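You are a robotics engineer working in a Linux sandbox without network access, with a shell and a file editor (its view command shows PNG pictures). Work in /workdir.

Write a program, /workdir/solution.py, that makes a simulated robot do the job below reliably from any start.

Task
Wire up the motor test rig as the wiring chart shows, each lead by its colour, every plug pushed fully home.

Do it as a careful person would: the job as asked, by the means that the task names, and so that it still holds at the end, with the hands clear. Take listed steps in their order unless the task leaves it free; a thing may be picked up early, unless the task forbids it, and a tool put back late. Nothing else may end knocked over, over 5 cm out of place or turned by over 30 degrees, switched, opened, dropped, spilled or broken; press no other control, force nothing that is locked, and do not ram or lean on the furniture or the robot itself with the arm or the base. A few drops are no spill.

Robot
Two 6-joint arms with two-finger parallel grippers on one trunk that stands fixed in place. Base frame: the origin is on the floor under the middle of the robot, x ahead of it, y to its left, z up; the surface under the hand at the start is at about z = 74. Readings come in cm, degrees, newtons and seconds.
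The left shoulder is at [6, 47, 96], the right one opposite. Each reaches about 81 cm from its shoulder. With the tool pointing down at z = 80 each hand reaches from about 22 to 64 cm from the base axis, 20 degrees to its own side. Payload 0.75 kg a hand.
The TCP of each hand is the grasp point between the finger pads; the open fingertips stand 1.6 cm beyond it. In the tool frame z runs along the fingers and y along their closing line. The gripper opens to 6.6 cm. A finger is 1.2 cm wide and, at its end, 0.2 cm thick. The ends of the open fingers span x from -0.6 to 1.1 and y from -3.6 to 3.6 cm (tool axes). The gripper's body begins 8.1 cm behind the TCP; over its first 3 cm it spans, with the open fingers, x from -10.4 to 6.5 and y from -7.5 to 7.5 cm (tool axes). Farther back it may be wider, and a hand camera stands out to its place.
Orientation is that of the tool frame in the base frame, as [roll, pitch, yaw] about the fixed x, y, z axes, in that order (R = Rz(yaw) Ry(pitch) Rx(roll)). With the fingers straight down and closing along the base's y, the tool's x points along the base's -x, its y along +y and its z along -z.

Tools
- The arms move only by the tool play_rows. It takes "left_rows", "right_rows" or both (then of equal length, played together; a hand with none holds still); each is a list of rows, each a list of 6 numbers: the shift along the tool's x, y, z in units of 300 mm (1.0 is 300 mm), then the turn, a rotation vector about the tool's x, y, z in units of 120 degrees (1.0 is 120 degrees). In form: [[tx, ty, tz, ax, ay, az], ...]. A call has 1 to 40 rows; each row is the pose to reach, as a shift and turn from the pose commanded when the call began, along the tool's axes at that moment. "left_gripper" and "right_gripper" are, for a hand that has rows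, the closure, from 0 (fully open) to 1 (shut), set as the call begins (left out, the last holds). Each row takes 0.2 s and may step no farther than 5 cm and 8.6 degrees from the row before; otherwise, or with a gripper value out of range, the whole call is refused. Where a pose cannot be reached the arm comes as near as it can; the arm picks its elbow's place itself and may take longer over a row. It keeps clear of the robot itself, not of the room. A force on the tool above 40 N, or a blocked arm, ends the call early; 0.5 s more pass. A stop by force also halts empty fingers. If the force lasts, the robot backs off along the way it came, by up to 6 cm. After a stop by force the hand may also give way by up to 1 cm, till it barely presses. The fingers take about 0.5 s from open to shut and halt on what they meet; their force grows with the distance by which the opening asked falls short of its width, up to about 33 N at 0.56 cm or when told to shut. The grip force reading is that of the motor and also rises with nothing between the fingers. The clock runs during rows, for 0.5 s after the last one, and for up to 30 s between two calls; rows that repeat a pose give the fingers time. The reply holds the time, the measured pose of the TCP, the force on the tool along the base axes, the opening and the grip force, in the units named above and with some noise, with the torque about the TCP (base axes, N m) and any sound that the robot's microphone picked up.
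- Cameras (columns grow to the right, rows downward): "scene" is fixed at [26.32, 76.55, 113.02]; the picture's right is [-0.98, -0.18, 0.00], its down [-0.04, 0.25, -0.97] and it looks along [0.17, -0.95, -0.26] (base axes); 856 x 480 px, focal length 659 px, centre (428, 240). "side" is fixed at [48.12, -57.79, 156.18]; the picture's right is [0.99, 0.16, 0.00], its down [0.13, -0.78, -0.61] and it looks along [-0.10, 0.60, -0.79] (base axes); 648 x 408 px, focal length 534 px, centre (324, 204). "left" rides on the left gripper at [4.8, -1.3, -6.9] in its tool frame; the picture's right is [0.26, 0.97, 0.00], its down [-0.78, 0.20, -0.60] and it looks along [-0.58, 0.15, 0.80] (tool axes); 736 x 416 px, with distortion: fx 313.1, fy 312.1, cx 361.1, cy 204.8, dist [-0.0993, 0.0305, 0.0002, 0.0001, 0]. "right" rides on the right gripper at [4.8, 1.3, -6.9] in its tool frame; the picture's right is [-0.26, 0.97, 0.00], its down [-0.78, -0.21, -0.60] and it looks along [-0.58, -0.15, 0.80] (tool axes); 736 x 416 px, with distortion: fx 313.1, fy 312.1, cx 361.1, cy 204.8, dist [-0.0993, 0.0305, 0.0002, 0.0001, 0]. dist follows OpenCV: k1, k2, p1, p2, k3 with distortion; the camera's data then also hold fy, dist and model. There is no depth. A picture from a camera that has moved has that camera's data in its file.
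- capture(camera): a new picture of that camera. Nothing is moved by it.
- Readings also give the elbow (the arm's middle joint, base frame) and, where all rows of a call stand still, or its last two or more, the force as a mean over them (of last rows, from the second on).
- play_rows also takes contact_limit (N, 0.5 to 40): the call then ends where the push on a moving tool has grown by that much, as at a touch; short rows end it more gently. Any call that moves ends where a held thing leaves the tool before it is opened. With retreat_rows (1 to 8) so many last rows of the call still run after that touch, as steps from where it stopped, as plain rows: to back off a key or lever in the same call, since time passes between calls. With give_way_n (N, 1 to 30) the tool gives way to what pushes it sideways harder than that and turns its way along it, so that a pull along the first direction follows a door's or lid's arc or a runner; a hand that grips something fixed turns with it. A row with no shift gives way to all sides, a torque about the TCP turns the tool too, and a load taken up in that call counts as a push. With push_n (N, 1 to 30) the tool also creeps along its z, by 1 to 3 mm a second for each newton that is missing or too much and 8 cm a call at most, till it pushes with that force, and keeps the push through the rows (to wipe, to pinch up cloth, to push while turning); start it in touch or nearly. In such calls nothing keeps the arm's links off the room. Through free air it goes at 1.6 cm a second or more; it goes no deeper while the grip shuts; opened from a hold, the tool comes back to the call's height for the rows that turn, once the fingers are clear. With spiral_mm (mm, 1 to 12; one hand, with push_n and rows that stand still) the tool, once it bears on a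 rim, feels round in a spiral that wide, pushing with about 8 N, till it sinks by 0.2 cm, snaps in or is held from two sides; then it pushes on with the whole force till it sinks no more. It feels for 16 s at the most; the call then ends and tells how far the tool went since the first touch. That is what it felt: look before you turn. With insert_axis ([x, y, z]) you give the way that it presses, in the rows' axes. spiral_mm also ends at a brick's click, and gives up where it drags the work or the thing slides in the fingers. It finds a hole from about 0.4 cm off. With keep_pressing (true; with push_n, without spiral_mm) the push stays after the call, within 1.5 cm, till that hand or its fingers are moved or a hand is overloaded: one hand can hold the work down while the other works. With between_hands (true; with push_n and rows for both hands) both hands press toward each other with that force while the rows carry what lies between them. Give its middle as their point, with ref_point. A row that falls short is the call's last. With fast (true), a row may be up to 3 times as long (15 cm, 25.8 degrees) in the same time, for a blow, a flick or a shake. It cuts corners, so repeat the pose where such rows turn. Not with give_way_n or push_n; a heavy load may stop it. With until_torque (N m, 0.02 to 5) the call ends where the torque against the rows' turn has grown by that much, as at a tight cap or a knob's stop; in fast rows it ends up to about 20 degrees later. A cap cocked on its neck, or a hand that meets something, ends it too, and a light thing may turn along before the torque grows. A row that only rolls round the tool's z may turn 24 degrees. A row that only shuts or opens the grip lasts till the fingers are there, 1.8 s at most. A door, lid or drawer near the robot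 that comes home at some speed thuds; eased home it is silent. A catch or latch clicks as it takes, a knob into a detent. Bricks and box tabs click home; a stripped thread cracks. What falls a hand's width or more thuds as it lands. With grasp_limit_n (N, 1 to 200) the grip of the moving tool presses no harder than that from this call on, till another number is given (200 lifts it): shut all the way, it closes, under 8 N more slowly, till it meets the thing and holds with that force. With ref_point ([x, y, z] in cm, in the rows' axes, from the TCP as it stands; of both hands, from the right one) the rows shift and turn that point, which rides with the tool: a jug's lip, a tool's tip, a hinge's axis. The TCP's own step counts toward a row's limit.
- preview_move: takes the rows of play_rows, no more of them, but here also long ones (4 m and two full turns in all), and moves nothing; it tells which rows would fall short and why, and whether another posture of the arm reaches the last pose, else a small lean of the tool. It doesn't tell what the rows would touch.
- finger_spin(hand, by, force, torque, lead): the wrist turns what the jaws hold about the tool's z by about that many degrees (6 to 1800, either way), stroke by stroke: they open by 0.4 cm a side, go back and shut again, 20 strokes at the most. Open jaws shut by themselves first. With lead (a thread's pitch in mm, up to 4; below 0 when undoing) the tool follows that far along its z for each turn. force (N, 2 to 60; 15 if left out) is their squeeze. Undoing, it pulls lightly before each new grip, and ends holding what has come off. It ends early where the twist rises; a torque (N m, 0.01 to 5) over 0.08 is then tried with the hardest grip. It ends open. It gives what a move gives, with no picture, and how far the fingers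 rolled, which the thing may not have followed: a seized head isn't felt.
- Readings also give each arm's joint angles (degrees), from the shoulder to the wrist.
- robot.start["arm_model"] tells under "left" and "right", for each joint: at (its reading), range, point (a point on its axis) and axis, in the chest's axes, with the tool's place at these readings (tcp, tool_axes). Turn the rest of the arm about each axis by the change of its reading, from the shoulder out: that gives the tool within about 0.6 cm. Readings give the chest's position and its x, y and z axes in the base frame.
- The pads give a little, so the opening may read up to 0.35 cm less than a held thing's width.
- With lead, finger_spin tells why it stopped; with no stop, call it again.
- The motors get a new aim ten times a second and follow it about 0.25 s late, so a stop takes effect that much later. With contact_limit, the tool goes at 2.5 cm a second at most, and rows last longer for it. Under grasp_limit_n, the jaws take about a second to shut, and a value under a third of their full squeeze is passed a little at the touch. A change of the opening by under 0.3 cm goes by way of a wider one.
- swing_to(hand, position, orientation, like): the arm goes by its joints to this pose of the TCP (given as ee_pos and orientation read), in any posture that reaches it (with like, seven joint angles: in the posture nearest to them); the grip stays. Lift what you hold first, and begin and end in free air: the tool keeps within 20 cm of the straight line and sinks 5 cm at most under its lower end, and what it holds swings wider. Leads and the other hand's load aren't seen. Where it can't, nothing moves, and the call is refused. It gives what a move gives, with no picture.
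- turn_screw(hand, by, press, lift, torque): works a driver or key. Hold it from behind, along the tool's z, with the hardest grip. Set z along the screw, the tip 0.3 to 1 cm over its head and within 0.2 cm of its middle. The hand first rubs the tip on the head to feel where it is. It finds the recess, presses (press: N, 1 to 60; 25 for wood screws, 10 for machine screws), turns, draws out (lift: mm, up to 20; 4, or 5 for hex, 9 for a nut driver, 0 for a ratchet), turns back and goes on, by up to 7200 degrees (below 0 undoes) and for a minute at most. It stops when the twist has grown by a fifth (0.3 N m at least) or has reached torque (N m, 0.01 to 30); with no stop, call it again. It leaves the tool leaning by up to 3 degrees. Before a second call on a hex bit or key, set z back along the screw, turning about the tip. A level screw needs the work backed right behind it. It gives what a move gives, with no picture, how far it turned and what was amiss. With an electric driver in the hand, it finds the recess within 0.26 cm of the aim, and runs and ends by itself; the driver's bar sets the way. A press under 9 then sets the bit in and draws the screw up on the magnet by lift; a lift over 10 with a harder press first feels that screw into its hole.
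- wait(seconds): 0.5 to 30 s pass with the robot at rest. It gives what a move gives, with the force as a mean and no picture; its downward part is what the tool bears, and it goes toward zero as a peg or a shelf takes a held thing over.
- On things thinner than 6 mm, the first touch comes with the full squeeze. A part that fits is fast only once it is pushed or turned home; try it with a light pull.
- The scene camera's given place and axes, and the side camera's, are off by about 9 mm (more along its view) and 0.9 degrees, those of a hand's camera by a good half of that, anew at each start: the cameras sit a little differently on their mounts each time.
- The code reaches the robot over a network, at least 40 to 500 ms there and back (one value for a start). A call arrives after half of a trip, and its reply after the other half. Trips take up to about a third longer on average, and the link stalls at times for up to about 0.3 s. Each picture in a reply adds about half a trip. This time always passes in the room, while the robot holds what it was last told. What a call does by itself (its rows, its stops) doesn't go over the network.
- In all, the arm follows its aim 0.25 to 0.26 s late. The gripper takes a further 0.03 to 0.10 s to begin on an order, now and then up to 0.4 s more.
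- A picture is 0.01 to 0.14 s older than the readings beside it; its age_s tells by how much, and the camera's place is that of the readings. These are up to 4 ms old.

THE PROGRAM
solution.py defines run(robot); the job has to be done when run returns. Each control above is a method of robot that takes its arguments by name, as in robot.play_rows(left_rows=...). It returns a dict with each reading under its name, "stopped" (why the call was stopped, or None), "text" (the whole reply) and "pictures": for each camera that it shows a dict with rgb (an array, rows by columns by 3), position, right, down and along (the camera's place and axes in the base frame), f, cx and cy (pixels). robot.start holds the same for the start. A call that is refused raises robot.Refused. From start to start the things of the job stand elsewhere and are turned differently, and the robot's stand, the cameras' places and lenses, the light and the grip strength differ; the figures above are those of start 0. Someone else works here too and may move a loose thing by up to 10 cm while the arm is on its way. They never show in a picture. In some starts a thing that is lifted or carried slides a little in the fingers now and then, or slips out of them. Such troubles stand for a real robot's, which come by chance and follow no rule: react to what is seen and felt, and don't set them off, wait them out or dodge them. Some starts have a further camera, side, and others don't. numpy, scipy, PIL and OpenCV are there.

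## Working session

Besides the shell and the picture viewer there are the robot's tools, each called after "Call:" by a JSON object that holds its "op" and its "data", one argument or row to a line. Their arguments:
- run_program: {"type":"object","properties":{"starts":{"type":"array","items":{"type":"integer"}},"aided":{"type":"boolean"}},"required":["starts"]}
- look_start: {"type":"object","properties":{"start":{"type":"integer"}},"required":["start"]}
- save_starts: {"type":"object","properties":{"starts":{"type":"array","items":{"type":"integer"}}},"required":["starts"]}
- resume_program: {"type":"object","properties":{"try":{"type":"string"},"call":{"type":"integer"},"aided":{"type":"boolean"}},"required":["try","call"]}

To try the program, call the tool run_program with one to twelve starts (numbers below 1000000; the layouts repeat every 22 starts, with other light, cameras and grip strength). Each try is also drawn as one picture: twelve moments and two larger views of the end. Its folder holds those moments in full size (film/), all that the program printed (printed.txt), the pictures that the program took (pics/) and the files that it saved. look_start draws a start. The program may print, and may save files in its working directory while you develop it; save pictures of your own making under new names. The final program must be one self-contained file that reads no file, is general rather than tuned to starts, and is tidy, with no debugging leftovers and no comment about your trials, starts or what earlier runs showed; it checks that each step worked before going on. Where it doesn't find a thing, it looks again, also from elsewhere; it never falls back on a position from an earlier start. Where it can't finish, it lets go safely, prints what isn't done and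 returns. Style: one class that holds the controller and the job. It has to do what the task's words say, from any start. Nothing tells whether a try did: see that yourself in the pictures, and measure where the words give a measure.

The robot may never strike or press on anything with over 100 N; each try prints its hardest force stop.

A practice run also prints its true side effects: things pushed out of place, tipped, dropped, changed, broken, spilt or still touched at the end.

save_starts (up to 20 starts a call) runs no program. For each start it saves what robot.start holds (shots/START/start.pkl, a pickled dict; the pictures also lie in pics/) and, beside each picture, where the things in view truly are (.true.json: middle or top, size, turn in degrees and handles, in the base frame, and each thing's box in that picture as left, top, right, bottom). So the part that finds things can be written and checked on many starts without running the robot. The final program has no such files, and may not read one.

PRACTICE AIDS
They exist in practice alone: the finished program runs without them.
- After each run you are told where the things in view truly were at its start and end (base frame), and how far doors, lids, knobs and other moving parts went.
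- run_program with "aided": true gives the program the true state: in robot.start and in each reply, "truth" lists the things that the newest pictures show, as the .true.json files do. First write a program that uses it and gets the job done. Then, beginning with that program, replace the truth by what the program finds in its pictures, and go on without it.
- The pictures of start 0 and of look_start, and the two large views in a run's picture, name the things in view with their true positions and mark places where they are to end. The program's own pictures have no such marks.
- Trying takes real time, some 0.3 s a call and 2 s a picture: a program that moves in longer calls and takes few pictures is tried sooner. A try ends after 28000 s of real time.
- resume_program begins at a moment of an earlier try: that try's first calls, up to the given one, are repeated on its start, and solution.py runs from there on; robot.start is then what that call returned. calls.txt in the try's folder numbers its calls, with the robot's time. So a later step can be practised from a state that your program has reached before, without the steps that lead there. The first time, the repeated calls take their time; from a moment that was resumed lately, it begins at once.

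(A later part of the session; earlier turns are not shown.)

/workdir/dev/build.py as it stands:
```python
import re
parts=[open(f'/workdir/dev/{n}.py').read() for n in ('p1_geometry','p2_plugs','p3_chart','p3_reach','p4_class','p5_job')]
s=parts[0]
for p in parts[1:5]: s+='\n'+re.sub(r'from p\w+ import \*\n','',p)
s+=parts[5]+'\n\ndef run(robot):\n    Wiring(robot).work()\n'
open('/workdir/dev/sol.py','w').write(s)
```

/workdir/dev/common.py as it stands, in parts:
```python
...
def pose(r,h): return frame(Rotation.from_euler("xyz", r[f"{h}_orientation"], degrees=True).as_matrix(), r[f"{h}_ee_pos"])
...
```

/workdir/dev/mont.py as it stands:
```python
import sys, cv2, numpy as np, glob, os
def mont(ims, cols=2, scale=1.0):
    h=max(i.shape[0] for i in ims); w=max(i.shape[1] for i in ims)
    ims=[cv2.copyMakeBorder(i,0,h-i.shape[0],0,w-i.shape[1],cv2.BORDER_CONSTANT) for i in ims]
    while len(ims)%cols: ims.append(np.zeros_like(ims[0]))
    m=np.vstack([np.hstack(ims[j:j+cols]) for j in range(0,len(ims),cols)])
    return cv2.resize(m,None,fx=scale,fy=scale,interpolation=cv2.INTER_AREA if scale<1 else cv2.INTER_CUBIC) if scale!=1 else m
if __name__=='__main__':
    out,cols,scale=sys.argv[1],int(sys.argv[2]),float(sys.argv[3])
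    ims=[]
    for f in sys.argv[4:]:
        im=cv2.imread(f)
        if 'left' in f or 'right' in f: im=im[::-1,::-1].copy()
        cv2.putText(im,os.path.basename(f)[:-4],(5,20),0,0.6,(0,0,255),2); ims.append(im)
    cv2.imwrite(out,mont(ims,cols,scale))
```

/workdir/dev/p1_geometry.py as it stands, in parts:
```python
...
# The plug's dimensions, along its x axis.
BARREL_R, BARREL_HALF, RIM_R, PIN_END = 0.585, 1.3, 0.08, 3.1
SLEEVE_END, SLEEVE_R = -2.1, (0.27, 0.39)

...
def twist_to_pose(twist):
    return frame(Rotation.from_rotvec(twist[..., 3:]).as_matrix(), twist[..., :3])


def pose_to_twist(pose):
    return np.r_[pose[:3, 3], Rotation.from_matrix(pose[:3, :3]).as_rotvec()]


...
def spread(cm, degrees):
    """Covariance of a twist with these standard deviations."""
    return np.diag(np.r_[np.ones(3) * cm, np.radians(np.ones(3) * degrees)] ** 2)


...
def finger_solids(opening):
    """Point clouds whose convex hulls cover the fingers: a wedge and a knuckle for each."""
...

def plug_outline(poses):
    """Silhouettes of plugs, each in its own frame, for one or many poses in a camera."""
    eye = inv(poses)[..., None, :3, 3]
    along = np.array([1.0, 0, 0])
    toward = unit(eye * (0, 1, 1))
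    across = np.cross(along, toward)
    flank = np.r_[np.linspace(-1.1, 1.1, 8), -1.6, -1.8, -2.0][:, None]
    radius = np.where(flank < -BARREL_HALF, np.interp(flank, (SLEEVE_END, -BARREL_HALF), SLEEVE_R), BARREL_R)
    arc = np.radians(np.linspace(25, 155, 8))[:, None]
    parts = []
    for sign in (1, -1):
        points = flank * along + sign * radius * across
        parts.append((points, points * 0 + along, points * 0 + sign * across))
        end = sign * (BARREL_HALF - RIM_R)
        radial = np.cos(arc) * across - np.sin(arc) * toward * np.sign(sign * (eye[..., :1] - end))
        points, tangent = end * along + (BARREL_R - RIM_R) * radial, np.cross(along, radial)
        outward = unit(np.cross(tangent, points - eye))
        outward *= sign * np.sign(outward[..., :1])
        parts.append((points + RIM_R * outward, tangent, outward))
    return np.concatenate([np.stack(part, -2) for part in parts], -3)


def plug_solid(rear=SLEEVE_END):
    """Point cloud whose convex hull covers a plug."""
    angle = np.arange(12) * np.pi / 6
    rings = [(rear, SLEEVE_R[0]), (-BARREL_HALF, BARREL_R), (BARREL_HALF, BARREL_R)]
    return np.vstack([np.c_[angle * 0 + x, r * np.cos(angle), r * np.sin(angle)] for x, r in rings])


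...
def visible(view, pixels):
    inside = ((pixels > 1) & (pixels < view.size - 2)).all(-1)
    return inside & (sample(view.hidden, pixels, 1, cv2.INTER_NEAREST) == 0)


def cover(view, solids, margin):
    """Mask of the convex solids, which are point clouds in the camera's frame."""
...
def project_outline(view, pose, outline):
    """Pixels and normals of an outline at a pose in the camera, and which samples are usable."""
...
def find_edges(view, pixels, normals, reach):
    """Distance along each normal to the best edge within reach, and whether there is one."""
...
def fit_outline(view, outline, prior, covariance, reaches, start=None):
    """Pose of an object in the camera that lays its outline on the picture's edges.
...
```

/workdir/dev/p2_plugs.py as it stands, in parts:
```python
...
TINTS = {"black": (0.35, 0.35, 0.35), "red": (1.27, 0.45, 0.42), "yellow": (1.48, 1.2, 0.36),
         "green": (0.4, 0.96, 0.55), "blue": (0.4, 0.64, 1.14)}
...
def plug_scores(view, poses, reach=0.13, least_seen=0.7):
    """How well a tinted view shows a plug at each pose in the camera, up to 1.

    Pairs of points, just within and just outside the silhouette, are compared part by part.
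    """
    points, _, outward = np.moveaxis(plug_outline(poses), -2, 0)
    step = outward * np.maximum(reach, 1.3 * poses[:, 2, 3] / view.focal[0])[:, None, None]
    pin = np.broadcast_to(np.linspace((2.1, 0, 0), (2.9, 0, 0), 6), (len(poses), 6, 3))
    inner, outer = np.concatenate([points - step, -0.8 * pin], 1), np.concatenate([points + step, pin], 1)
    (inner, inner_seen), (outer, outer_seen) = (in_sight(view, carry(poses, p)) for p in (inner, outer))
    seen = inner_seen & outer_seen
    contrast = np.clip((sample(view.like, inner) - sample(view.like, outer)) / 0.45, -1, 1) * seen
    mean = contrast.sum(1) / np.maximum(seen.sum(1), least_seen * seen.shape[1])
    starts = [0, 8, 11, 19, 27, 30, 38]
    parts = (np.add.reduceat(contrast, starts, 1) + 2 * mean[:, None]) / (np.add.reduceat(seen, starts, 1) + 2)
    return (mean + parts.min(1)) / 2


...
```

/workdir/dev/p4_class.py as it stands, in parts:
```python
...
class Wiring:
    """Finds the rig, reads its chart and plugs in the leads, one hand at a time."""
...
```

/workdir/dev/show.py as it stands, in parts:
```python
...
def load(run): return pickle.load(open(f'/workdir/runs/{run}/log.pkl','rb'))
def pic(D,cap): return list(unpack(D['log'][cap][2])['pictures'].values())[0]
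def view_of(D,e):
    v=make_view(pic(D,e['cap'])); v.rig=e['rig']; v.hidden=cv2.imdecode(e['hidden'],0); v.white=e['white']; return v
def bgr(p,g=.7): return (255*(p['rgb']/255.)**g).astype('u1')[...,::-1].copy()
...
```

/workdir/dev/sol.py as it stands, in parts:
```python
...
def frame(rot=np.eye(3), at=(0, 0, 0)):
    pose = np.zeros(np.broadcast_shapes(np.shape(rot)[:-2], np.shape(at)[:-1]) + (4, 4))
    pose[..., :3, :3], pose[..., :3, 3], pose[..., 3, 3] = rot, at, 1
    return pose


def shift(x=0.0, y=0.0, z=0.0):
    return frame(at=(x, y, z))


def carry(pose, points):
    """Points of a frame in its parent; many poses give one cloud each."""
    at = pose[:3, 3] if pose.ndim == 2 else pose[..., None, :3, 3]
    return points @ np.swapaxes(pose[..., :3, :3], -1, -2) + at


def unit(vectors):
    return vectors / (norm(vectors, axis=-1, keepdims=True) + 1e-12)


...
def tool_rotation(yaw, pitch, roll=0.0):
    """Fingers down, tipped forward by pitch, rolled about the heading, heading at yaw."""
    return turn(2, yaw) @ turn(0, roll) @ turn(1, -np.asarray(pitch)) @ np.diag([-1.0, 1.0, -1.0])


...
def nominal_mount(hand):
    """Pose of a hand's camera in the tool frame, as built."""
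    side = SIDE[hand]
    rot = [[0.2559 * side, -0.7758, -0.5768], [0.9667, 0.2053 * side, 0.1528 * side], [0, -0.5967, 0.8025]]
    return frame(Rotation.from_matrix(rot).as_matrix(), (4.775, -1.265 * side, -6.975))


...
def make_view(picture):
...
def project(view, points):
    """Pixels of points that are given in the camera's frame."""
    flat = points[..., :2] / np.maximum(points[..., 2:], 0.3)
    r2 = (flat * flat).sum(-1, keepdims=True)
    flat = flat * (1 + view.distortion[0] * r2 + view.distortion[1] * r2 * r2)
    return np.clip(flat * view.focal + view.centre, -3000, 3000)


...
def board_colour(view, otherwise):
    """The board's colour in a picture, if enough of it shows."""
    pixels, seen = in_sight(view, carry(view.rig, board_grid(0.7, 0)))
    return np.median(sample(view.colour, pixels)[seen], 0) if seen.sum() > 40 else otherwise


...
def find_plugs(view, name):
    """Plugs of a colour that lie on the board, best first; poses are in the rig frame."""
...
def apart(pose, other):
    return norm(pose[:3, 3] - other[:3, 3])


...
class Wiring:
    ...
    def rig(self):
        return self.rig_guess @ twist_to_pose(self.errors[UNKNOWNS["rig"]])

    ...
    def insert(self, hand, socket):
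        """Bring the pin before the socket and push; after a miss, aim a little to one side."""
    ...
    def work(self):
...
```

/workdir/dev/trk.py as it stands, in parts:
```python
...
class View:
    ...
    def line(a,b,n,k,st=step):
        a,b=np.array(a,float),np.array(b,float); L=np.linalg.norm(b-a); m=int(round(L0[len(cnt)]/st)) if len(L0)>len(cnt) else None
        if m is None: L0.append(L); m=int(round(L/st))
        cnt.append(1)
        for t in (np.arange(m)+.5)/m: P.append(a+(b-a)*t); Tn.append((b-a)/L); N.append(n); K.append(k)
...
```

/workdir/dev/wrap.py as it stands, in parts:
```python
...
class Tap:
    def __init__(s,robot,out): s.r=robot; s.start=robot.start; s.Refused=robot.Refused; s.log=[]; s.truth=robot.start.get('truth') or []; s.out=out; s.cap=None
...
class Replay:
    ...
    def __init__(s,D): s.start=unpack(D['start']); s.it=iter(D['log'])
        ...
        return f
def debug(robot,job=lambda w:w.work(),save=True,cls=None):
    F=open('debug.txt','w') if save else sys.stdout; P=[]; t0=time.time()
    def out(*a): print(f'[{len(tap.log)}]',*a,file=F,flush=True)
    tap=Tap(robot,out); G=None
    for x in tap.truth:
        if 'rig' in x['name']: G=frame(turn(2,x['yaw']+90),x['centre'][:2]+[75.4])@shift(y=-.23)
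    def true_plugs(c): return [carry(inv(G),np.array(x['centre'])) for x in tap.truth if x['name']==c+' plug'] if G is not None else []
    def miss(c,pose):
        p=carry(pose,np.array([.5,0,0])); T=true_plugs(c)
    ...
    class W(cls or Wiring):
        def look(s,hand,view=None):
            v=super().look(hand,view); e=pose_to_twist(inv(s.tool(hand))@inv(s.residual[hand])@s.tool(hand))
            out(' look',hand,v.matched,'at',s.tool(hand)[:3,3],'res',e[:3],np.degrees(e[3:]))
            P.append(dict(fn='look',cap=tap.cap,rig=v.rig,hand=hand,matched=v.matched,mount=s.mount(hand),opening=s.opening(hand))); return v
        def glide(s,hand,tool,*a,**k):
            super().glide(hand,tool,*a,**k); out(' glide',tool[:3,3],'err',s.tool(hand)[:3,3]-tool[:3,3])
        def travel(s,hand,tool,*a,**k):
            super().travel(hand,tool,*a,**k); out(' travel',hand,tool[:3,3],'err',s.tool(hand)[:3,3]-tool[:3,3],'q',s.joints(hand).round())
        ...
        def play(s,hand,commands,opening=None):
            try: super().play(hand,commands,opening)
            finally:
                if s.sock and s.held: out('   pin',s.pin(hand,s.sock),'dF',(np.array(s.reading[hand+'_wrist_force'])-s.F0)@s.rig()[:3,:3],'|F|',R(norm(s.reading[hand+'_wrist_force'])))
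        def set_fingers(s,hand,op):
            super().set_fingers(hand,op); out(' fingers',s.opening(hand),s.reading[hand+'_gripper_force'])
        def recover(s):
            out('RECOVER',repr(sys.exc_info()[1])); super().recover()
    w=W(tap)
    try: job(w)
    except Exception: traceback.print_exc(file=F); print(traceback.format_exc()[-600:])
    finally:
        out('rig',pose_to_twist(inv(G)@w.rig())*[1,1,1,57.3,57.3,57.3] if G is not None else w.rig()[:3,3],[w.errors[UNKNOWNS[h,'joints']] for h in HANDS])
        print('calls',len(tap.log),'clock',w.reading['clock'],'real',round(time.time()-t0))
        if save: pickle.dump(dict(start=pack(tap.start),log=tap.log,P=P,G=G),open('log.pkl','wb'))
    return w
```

```bash
cd /workdir; cat > dev/z1.py <<'E'
import sys; sys.path.insert(0,'/workdir/dev')
from show import *
D=load(sys.argv[1]); ims=[]
for c in sys.argv[2:]:
    p=pic(D,int(c)-1); im=bgr(p,.6)[::-1,::-1][185:345,295:435]
    ims.append(cv2.resize(im,None,fx=5,fy=5,interpolation=cv2.INTER_CUBIC))
cv2.imwrite('/workdir/v/a.jpg',mont(ims,2))
E
python3 dev/z1.py 010_start0 163 171 55 63
```

```text
(no output)
```

View /workdir/v/a.jpg

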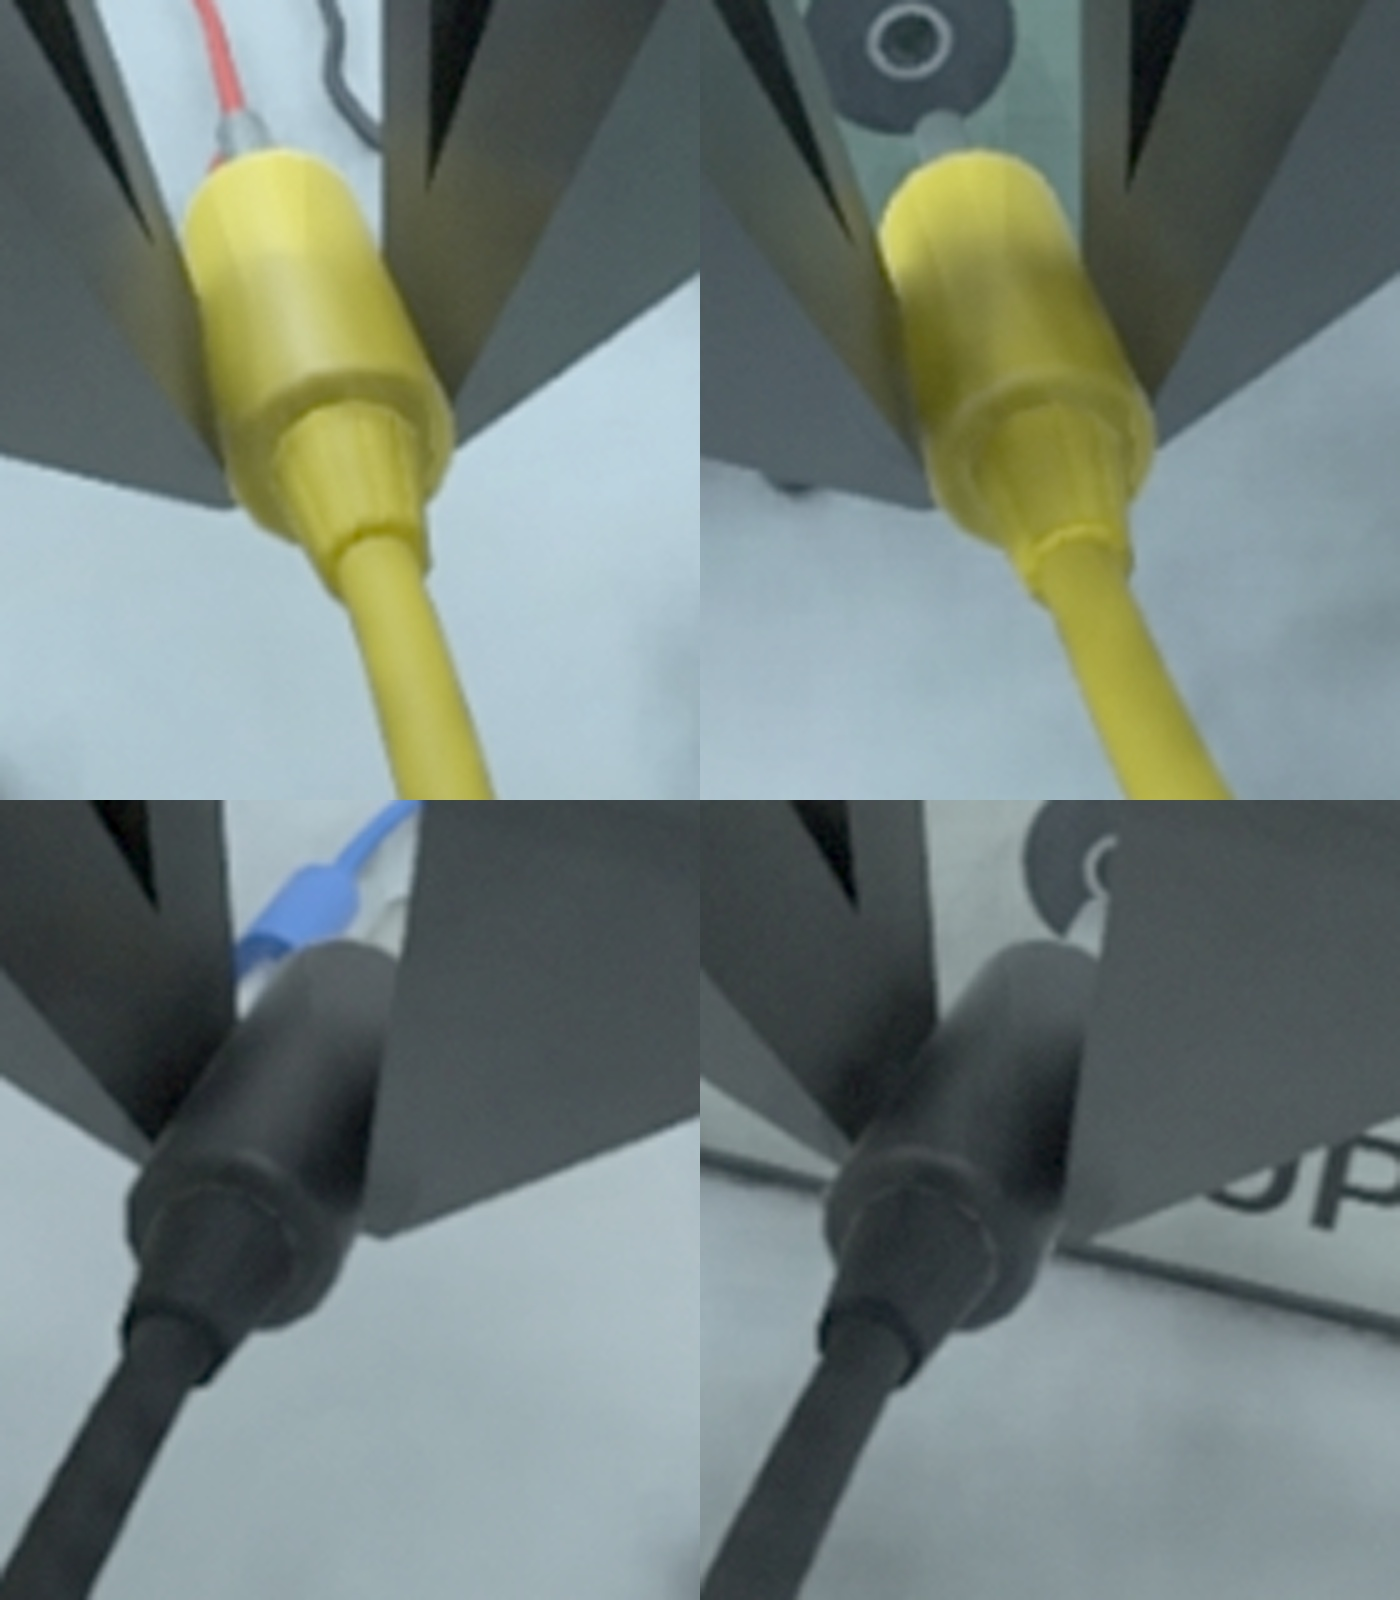

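```bash
cd /workdir; head -30 runs/010_start0/calls.txt | cut -c1-150; tail -3 runs/010_start0/calls.txt | cut -c1-150; ls runs/010_start0 | head; python3 - <<'E'
import sys; sys.path.insert(0,'dev')
from show import *
D=load('010_start0')
print([ (i+1,l[0][:4]) for i,l in enumerate(D['log'][:26])])
for c in (55,57,63,85,163,165,171,178,201,251):
    r=D['log'][c-1][2]
    print(c,[(t['name'],t['centre'],t['yaw'],t.get('tilt')) for t in r['truth'] if 'plug' in t['name'] and t['centre'][2]>77 and t['centre'][0]<53.5])
E
```

```text
1 4.5 s play_rows
2 4.5 s capture
3 10.4 s play_rows
4 13.6 s play_rows
5 13.7 s capture
6 16.8 s play_rows
7 16.9 s capture
8 19.3 s play_rows
9 19.4 s capture
10 23.0 s play_rows
11 23.1 s capture
12 28.3 s play_rows
13 30.8 s play_rows
14 31.0 s capture
15 34.3 s play_rows
16 34.4 s capture
17 36.5 s play_rows
18 36.6 s capture
19 40.4 s play_rows
20 40.5 s capture
21 45.7 s play_rows
22 45.8 s capture
23 49.8 s play_rows
24 49.9 s capture
25 62.5 s play_rows
26 62.6 s capture
27 65.1 s play_rows
28 65.2 s capture
29 67.5 s play_rows
30 67.7 s capture
254 418.9 s play_rows
255 420.1 s play_rows
256 421.3 s play_rows
calls.txt
debug.txt
film
film.png
log.pkl
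pics
printed.txt
solution.py
[(1, 'play'), (2, 'capt'), (3, 'play'), (4, 'play'), (5, 'capt'), (6, 'play'), (7, 'capt'), (8, 'play'), (9, 'capt'), (10, 'play'), (11, 'capt'), (12, 'play'), (13, 'play'), (14, 'capt'), (15, 'play'), (16, 'capt'), (17, 'play'), (18, 'capt'), (19, 'play'), (20, 'capt'), (21, 'play'), (22, 'capt'), (23, 'play'), (24, 'capt'), (25, 'play'), (26, 'capt')]
55 [('black plug', [44.6, -2.9, 80.9], -179.0, 90)]
57 [('black plug', [47.0, 21.0, 79.5], -98.0, 91)]
63 [('black plug', [51.3, 21.4, 79.3], -96.0, 91)]
85 [('black plug', [40.6, -3.0, 80.4], 37.0, 91)]
163 [('yellow plug', [37.2, -13.5, 81.1], -179.0, 90)]
165 [('yellow plug', [46.9, -9.0, 78.9], 98.0, 87)]
171 [('yellow plug', [51.2, -8.7, 79.1], 97.0, 87)]
178 [('yellow plug', [47.1, -8.7, 79.0], 98.0, 87)]
201 [('yellow plug', [51.3, -8.7, 79.5], 96.0, 88)]
251 [('yellow plug', [51.6, -8.9, 79.1], 89.0, 90)]
```

```bash
cd /workdir; python3 - <<'E'
s=open('dev/wrap.py').read()
s=s.replace("def debug(robot,job=lambda w:w.work(),save=True,cls=None):","def debug(robot,job=lambda w:w.work(),save=True,cls=None,snap=None):")
s=s.replace("    w=W(tap)\n","""    def snapshot(s):
        if save: pickle.dump((G,{k:v for k,v in s.__dict__.items() if k not in('robot','reading')}),open(f'snap_{len(tap.log)}.pkl','wb'))
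    def prepare(s):
        if not snap: Wiring.prepare(s); snapshot(s)
    def connect(s,*a): snapshot(s); return Wiring.connect(s,*a)
    W.prepare=prepare; W.connect=connect; W.out=staticmethod(out)
    w=W.__new__(W)
    if snap:
        G,state=pickle.load(open('/workdir/runs/'+snap+'.pkl','rb')); w.robot=tap; w.reading=robot.start; w.__dict__.update(state); tap.log+=[None]*int(snap.split('_')[-1])
    else: w.__init__(tap)
""")
open('dev/wrap.py','w').write(s)
E
mkdir -p /tmp/w && cd /tmp/w && python3 - <<'E'
import sys; sys.path.insert(0,'/workdir/dev')
from show import *
D=load('010_start0')
debug(Replay(D),lambda w:w.prepare())
E
ls /tmp/w; cp /tmp/w/snap_24.pkl /workdir/runs/010_start0/
cat > /workdir/solution.py <<'E'
import sys; sys.path.insert(0,'/workdir/dev')
import wrap
from wrap import *
def job(w):
    for c,k in (('yellow',0),('black',0)):
        plug=max(w.loose[c],key=lambda p:p[0,3])
        for pitch,d in ((0,7.5),(15,9)):
            rot=tool_rotation(0,pitch)
            aim=carry(nominal_mount('right'),d*unit(np.array([0.0,0.02,1])))
            T=frame(rot,plug[:3,3]-rot@aim)
            T[2,3]=max(T[2,3],3.2)
            w.travel('right',shift(z=3)@T,6.6); w.glide('right',T); w.look('right')
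def run(robot):
    wrap.debug(robot,job,snap='010_start0/snap_24')
E
```

```text
calls 24 clock 49.8 real 18
debug.txt
log.pkl
snap_24.pkl
```

Call:
{"op": "resume_program", "data": {
  "try": "010_start0",
  "call": 24,
  "aided": true
}}

```text
start 0: the program ran to its end; ended at 67 s after 12 calls; force stops 0; side effects: none; picture: runs/011_start0/film.png
truly, at the start (base frame, cm): red test lead middle [35.6, 10.3, 75.7]; red plug middle [33.8, -3.1, 76.0], turned 180.0 degrees; red plug middle [37.4, -3.1, 76.0], turned 1.0 degrees; yellow test lead middle [35.7, -27.1, 75.7]; yellow plug middle [33.8, -13.7, 76.0], turned 0.0 degrees; yellow plug middle [37.5, -13.7, 76.0], turned 180.0 degrees; black test lead middle [42.6, 13.4, 75.6]; black plug middle [40.8, -3.1, 76.0], turned 0.0 degrees; black plug middle [44.4, -3.0, 76.0], turned 0.0 degrees; green test lead middle [42.7, -27.0, 75.7]; green plug middle [40.8, -13.7, 76.0], turned 177.0 degrees; green plug middle [44.4, -13.7, 76.0], turned 180.0 degrees; blue test lead middle [49.7, -27.0, 75.7]; blue plug middle [47.8, -13.6, 76.0], turned 180.0 degrees; blue plug middle [51.4, -13.6, 76.0], turned 179.0 degrees; motor test rig middle [48.1, -8.3, 81.0], turned -90.0 degrees
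truly, at the end (base frame, cm): red test lead middle [35.6, 10.3, 75.7]; red plug middle [33.8, -3.1, 76.0], turned 180.0 degrees; red plug middle [37.4, -3.1, 76.0], turned 1.0 degrees; yellow test lead middle [35.7, -27.1, 75.7]; yellow plug middle [33.8, -13.7, 76.0], turned 0.0 degrees; yellow plug middle [37.5, -13.7, 76.0], turned 180.0 degrees; black test lead middle [42.6, 13.4, 75.6]; black plug middle [40.8, -3.1, 76.0], turned 0.0 degrees; black plug middle [44.4, -3.1, 76.0], turned 2.0 degrees; green test lead middle [42.7, -27.0, 75.7]; green plug middle [40.8, -13.7, 76.0], turned 177.0 degrees; green plug middle [44.4, -13.7, 76.0], turned 180.0 degrees; blue test lead middle [49.7, -27.0, 75.7]; blue plug middle [47.8, -13.6, 76.0], turned 180.0 degrees; blue plug middle [51.4, -13.6, 76.0], turned 179.0 degrees; motor test rig middle [48.1, -8.3, 81.0], turned -90.0 degrees
calls 36 clock 66.4 real 26
```

```bash
cd /workdir; cat runs/011_start0/debug.txt | cut -c1-150; python3 - <<'E'
import sys; sys.path.insert(0,'dev')
from show import *
D=load('011_start0'); ims=[]
for c in (27,30,33,36):
    im=bgr(pic(D,c-1),.6)[::-1,::-1][150:270,230:510]; ims.append(cv2.resize(im,None,fx=3,fy=3,interpolation=cv2.INTER_CUBIC))
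cv2.imwrite('v/a.jpg',mont(ims,2))
E
```

```text
[25]  travel right [-10.35  -5.74   6.2 ] err [ 0.19 -0.11  0.13] q [ 46. -49.  84.  -0.  52.  45.]
[26]  glide [-10.35  -5.74   3.2 ] err [-0.15  0.15 -0.1 ]
[27]  look right 56 at [-10.58  -5.62   3.06] res [-0.07  0.02 -0.02] [-0.04 -0.12 -0.06]
[28]  travel right [-11.25  -5.51   6.2 ] err [0.06 0.01 0.15] q [ 53. -53.  94. -18.  40.  65.]
[29]  glide [-11.25  -5.51   3.2 ] err [-0.04 -0.08 -0.22]
[30]  look right 188 at [-11.31  -5.55   2.99] res [-0.05 -0.01  0.01] [ 0.1   0.02 -0.03]
[30]   via [array([-11.3,  -5.5,   5. ])]
[31]  travel right [-3.41  6.12  6.2 ] err [ 0.03  0.14 -0.02] q [ 50. -20.  29.  -0.  79.  49.]
[32]  glide [-3.41  6.12  3.2 ] err [ 0.02 -0.09  0.02]
[33]  look right 88 at [-3.48  5.92  3.12] res [-0.08  0.06 -0.02] [-0.07 -0.08 -0.1 ]
[34]  travel right [-4.32  6.36  6.2 ] err [-0.07 -0.05 -0.34] q [ 55. -30.  49. -14.  60.  59.]
[35]  glide [-4.32  6.36  3.2 ] err [-0.05 -0.05  0.23]
[36]  look right 130 at [-4.35  6.35  3.42] res [-0.04  0.01 -0.01] [ 0.01 -0.02 -0.05]
[36] rig [-0.44 -0.59 -0.16  0.   -0.07 -0.3 ] [array([ 0.75, -0.07,  0.16, -3.9 , -0.51, -1.02]), array([-0.53,  0.44, -0.01,  0.02,  1.68,  0.79])]
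```

View /workdir/v/a.jpg

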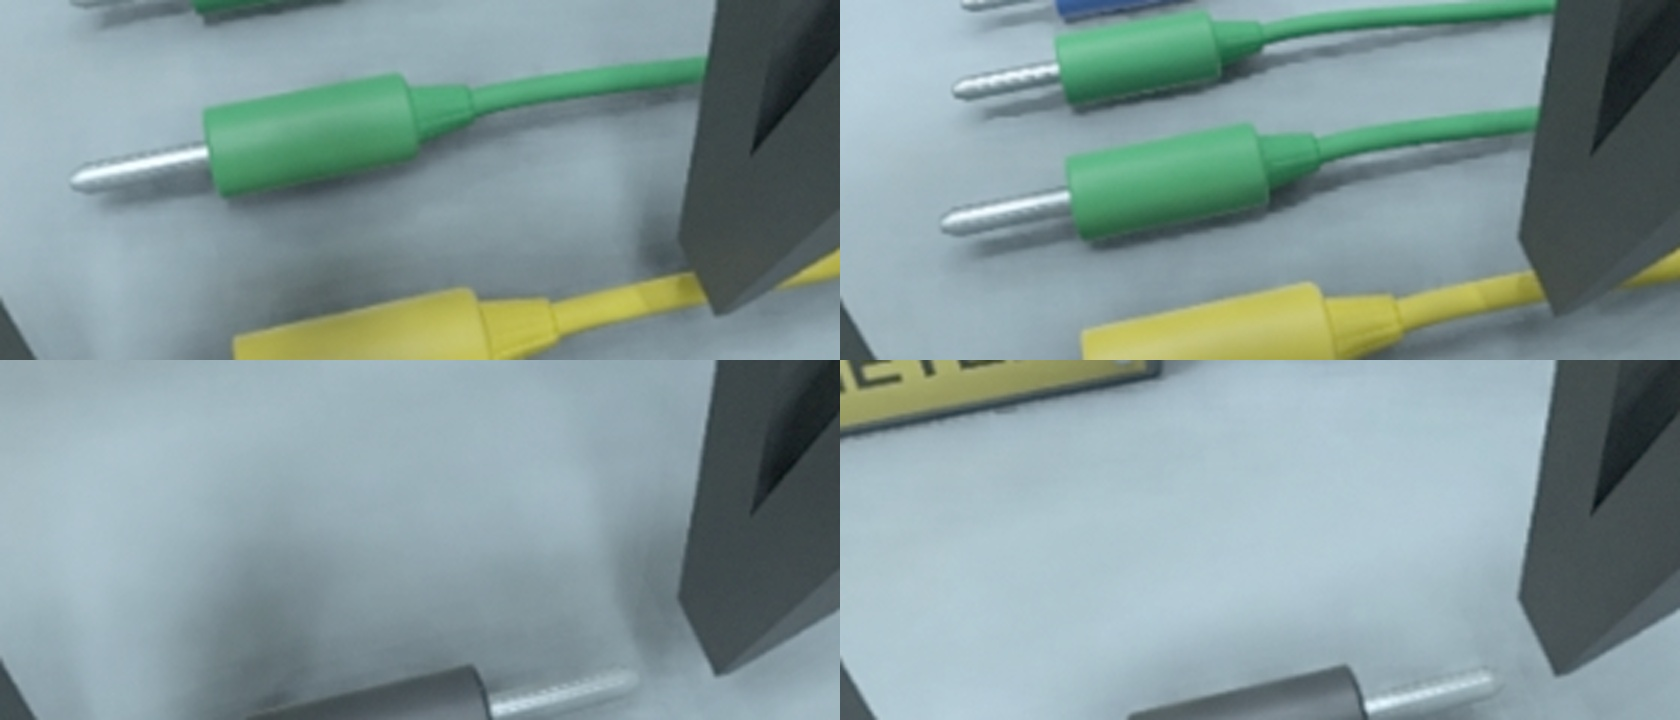

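```bash
cd /workdir; cat > dev/sh1.py <<'E'
import sys; sys.path.insert(0,'dev')
from show import *
D=load('011_start0'); ims=[]
for c,col,k in ((27,'green',0),(27,'yellow',0),(30,'green',0),(33,'black',0)):
    e=[e for e in D['P'] if e['cap']==c-1 and e['fn']=='look'][0]
    v=make_view(pic(D,c-1)); v.rig=e['rig']; v.white=board_colour(v,None)
    P=find_plugs(v,col); P=min([p for p in P if p.score>.5],key=lambda p:apart(p.pose,inv(v.rig)))
    C=v.rig@P.pose; eye=inv(C)[:3,3]; to=unit(eye*(0,1,1)); ac=np.cross((1,0,0),to); print(col,P.score,P.pose[:3,3],eye)
    x,y=np.meshgrid(np.arange(-2.6,3.4,.005),np.arange(-.9,.9,.005))
    pts=x[...,None]*np.array([1,0,0])+y[...,None]*ac
    px=project(v,carry(C,pts)).astype('f4')
    im=cv2.remap(bgr(pic(D,c-1),.6),px[...,0],px[...,1],cv2.INTER_CUBIC)
    for X in np.arange(-2.5,3.4,.1):
        u=int((X+2.6)/.005); cv2.line(im,(u,0),(u,22 if abs(X*2-round(X*2))<.01 else 10),(0,0,255),1)
    for Y in (-.6,-.4,-.2,0,.2,.4,.6):
        for X in (-2.1,-1.3,1.3,3.1): cv2.circle(im,(int((X+2.6)/.005),int((Y+.9)/.005)),2,(255,0,255),-1)
    ims.append(im)
cv2.imwrite('v/a.jpg',mont(ims,1))
E
python3 dev/sh1.py
```

```text
green 0.6364234035665338 [-7.18 -5.5   0.58] [0.64 7.99 9.43]
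yellow 0.7210533261299134 [-14.22  -5.43   0.58] [0.35 0.98 9.43]
green 0.679512544111772 [-7.22 -5.5   0.59] [ 0.69 10.38  7.87]
black 0.5023575143380599 [-3.69  6.16  0.58] [-0.21 -4.44  9.48]
```

View /workdir/v/a.jpg

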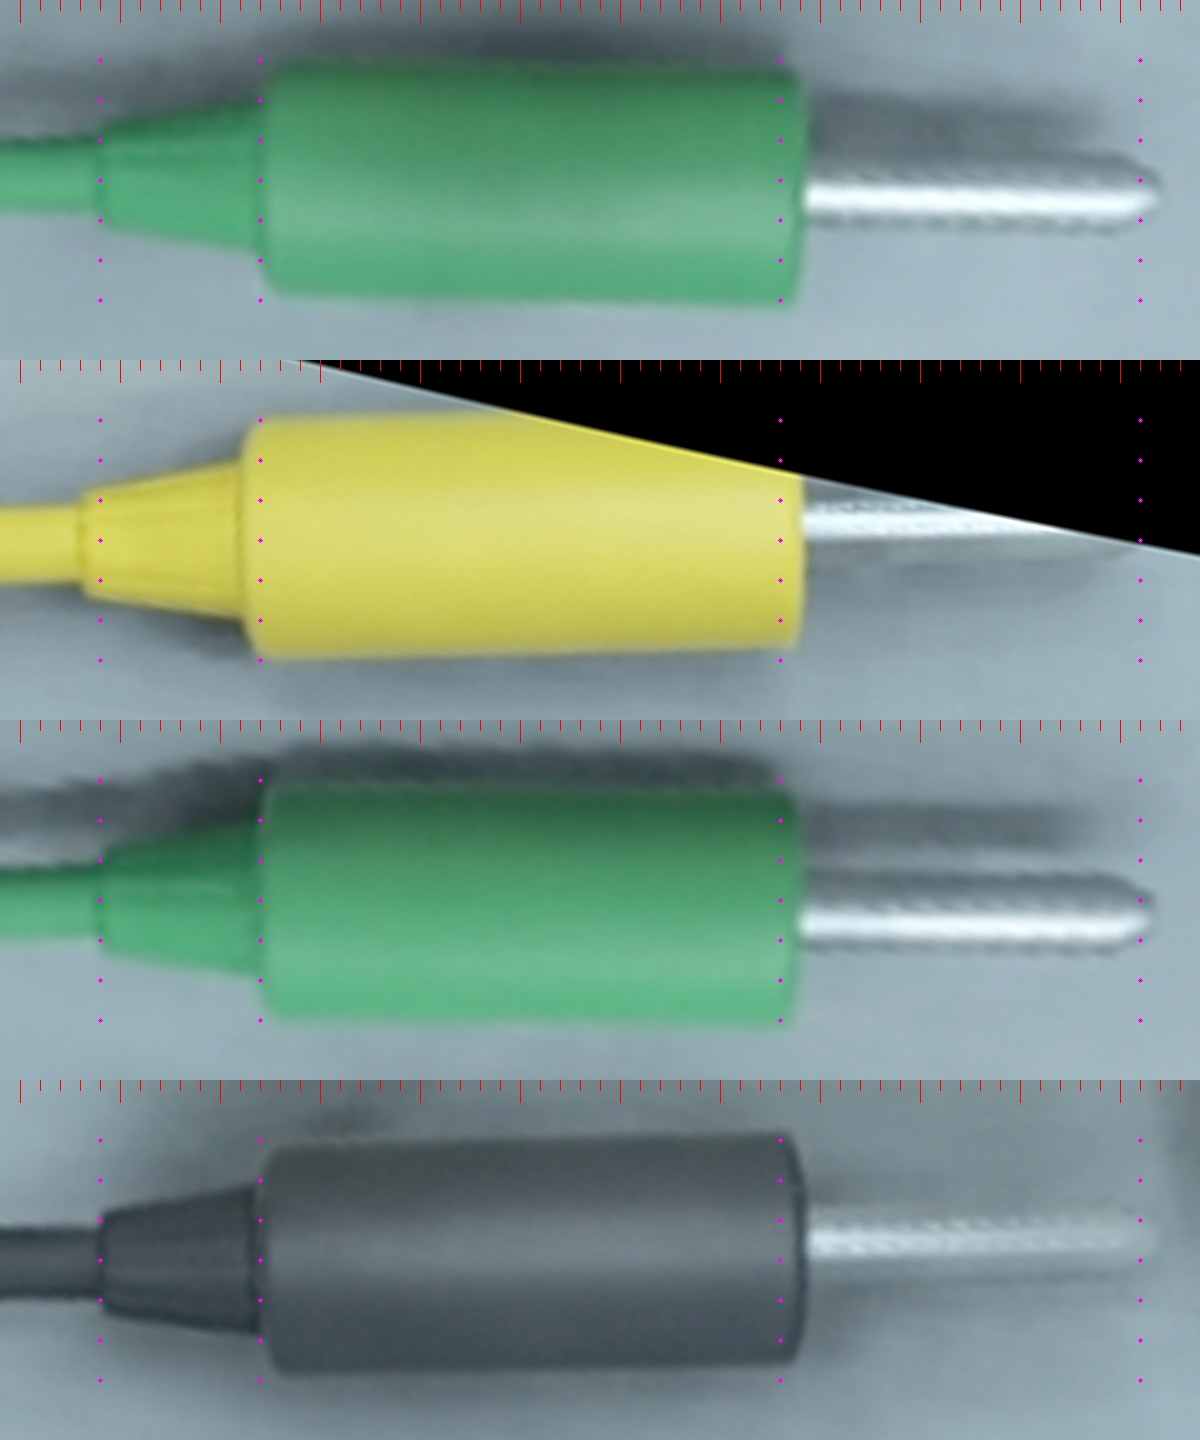

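```bash
cd /workdir; python3 - <<'E'
s=open('dev/p1_geometry.py').read()
a=s.index('def plug_outline'); b=s.index('def plug_solid')
s=s[:a]+'''def plug_outline(poses):
    """Silhouettes of plugs, each in its own frame, for one or many poses in a camera.

    The samples come part by part: each side of the barrel and of the sleeve, then the rims.
    """
    eye = inv(poses)[..., None, :3, 3]
    along = np.array([1.0, 0, 0])
    toward = unit(eye * (0, 1, 1))
    across = np.cross(along, toward)
    flank = np.r_[np.linspace(-1.15, 1.2, 8), -1.8, -1.92, -2.04][:, None]
    radius = np.where(flank < -BARREL_HALF, np.interp(flank, (SLEEVE_END, -BARREL_HALF), SLEEVE_R), BARREL_R)
    parts = []
    for sign in (1, -1):
        points = flank * along + sign * radius * across
        parts.append((points, points * 0 + along, points * 0 + sign * across))
    for sign, bevel, angles in ((1, FRONT_BEVEL, np.linspace(20, 160, 8)), (-1, REAR_BEVEL, (18, 28, 38, 46, 134, 142, 152, 162))):
        end, arc = sign * (BARREL_HALF - bevel), np.radians(angles)[:, None]
        radial = np.cos(arc) * across - np.sin(arc) * toward * np.sign(sign * (eye[..., :1] - end))
        points, tangent = end * along + (BARREL_R - bevel) * radial, np.cross(along, radial)
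        outward = unit(np.cross(tangent, points - eye))
        outward *= sign * np.sign(outward[..., :1])
        parts.append((points + bevel * outward, tangent, outward))
    return np.concatenate([np.stack(part, -2) for part in parts], -3)


'''+s[b:]
s=s.replace('''BARREL_R, BARREL_HALF, RIM_R, PIN_END = 0.585, 1.3, 0.08, 3.1
SLEEVE_END, SLEEVE_R = -2.1, (0.27, 0.39)''','''BARREL_R, BARREL_HALF, FRONT_BEVEL, REAR_BEVEL = 0.58, 1.35, 0.04, 0.14
SLEEVE_END, SLEEVE_R, PIN_END = -2.15, (0.255, 0.385), 3.12''')
open('dev/p1_geometry.py','w').write(s)
s=open('dev/p2_plugs.py').read()
s=s.replace("starts = [0, 8, 11, 19, 27, 30, 38]","starts = [0, 8, 11, 19, 22, 30, 38]")
open('dev/p2_plugs.py','w').write(s)
E
python3 dev/build.py; cat > dev/sh2.py <<'E'
import sys; sys.path.insert(0,'dev')
from show import *
from scipy.optimize import least_squares
def linear(v,c):
    rel=v.colour/v.white
    if c=='black': sig=100*rel.mean(2)
    else:
        t=np.array(TINTS[c]); t=t-t.mean(); sig=-100*rel@(t/(t@t)).astype('f4')
    return SimpleNamespace(**{**vars(v),'signal':sig.astype('f4'),'grey':v.grey*0+80})
obs=[]
def measure(v,pose,cov,tag,extra):
    f=fit_outline(v,plug_outline,pose,cov,(5,3,2,2))
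    o=plug_outline(f.pose); px,n,ok=project_outline(v,f.pose,o); ok&=visible(v,px)
    e,found=find_edges(v,px,n,2); ok&=found
    if ok.sum()>18: obs.append(dict(v=SimpleNamespace(focal=v.focal,centre=v.centre,distortion=v.distortion),pose=f.pose,prior=pose,px=px+n*e[:,None],n=n,ok=ok,tag=tag,cov=cov,**extra))
D=load('011_start0')
for c in (27,30,33,36):
    e=[e for e in D['P'] if e['cap']==c-1 and e['fn']=='look'][0]
    v=make_view(pic(D,c-1)); v.rig=e['rig']; v.white=board_colour(v,None)
    v.hidden=cover(v,[carry(inv(e['mount']),s) for s in finger_solids(e['opening'])],2)
    for col in TINTS:
        for p in find_plugs(v,col):
            if p.score>.55 and apart(p.pose,inv(v.rig))<18: measure(linear(v,col),v.rig@p.pose,spread((.3,.3,.06),(.01,.3,5)),(c,col),{})
D=load('010_start0')
for e in D['P']:
    if e['fn']=='find_plugs' and e['cap']+1 in(47,50,77,80,93,99,113,117,155,158,28,36):
        v=view_of(D,e); col=e['args'][0]
        for p in find_plugs(v,col):
            if p.score>.7 and p.whole and apart(p.pose,inv(v.rig))<18: measure(linear(v,col),v.rig@p.pose,spread((.3,.3,.06),(.01,.3,5)),(e['cap']+1,col),{})
print(len(obs))
def setp(p): sol.BARREL_R,sol.BARREL_HALF,sol.FRONT_BEVEL,sol.REAR_BEVEL=p[:4]; sol.SLEEVE_R=tuple(p[4:6])
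def res(x,split=False):
    setp(x[:6]); out=[]
    for o,t in zip(obs,x[6:].reshape(-1,6)):
        P=o['pose']@twist_to_pose(t); px=project(o['v'],carry(P,sol.plug_outline(P)[:,0]))
        r=((px-o['px'])*o['n']).sum(1)*o['ok']
        out.append(r if split else np.r_[r/.25,pose_to_twist(inv(o['prior'])@P)/np.sqrt(np.diag(o['cov']))])
    return np.array(out) if split else np.concatenate(out+[[(x[5]-x[4]-.13)/.02]])
x0=np.r_[.58,1.35,.04,.14,.255,.385,np.zeros(6*len(obs))]
r=least_squares(res,x0,loss='soft_l1',max_nfev=12); print(r.x[:6].round(3))
R=res(r.x,True); ok=np.array([o['ok'] for o in obs]); print((R.sum(0)/ok.sum(0)))
for o,t,rr in zip(obs,r.x[6:].reshape(-1,6),R): print(o['tag'],o['ok'].sum(),inv(o['pose'])[:3,3].round(1),'dz %.2f'%pose_to_twist(inv(o['prior'])@o['pose']@twist_to_pose(t))[2],'rms %.2f'%np.sqrt((rr**2).sum()/o['ok'].sum()),'w %.2f'%((rr[:8].sum()+rr[11:19].sum())/max(1,o['ok'][:8].sum()+o['ok'][11:19].sum())))
E
time python3 dev/sh2.py
```

```text
24
[0.59 1.34 0.03 0.19 0.26 0.39]
[-0.   -0.03 -0.07 -0.05  0.02 -0.04 -0.02 -0.02 -0.13  0.02  0.06  0.07  0.07  0.02  0.06  0.06  0.04  0.06 -0.1   0.03 -0.08  0.18  0.18  0.06 -0.05  0.05 -0.07 -0.08 -0.02  0.04 -0.03  0.05  0.01  0.19 -0.29 -0.14
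 -0.02 -0.04]
(27, 'yellow') 38 [0.4 4.6 9.5] dz 0.05 rms 0.24 w -0.23
(27, 'yellow') 30 [0.4 1.  9.4] dz 0.10 rms 0.43 w -0.20
(27, 'green') 38 [ 0.4 11.7  9.5] dz -0.05 rms 0.33 w 0.23
(27, 'green') 38 [0.4 8.  9.4] dz -0.07 rms 0.20 w -0.07
(27, 'blue') 38 [ 0.4 15.   9.4] dz -0.17 rms 0.34 w 0.10
(30, 'red') 31 [0.5 3.4 7.9] dz 0.09 rms 0.54 w -0.37
(30, 'red') 38 [0.5 7.1 7.9] dz 0.02 rms 0.42 w -0.45
(30, 'yellow') 32 [0.4 3.4 7.9] dz 0.09 rms 0.56 w -0.34
(30, 'yellow') 38 [0.5 7.1 7.9] dz 0.02 rms 0.34 w -0.33
(30, 'green') 38 [ 0.4 10.5  7.9] dz -0.00 rms 0.31 w 0.22
(30, 'green') 38 [ 0.5 14.   7.9] dz -0.05 rms 0.52 w 0.21
(33, 'black') 34 [-0.3 -4.5  9.5] dz 0.06 rms 0.30 w 0.26
(33, 'green') 36 [12.1  4.5  9.5] dz -0.01 rms 0.42 w 0.19
(33, 'green') 20 [12.1  0.8  9.5] dz 0.02 rms 0.24 w -0.02
(36, 'black') 33 [-0.7 -3.4  8.3] dz 0.06 rms 0.33 w 0.33
(36, 'black') 33 [-0.7 -7.   8.3] dz 0.05 rms 0.24 w 0.08
(36, 'green') 35 [12.5  7.   8.3] dz -0.03 rms 0.46 w 0.22
(50, 'black') 36 [-7.4 -1.5  7.2] dz -0.07 rms 0.16 w -0.03
(50, 'black') 21 [-7.4  1.5  7.2] dz 0.09 rms 0.79 w -0.17
(77, 'black') 37 [-7.6 -2.4  9.3] dz -0.04 rms 0.12 w -0.02
(80, 'black') 34 [-6.4 -2.4  7.9] dz -0.05 rms 0.22 w 0.03
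(93, 'black') 38 [-5.8 -1.9 12.1] dz -0.12 rms 0.52 w -0.01
(155, 'yellow') 38 [-7.6  0.5  9.3] dz 0.03 rms 0.17 w 0.06
(158, 'yellow') 38 [-7.7  0.8  6.7] dz 0.05 rms 0.15 w 0.06
real	1m15.083s
user	1m15.450s
sys	0m0.803s
```

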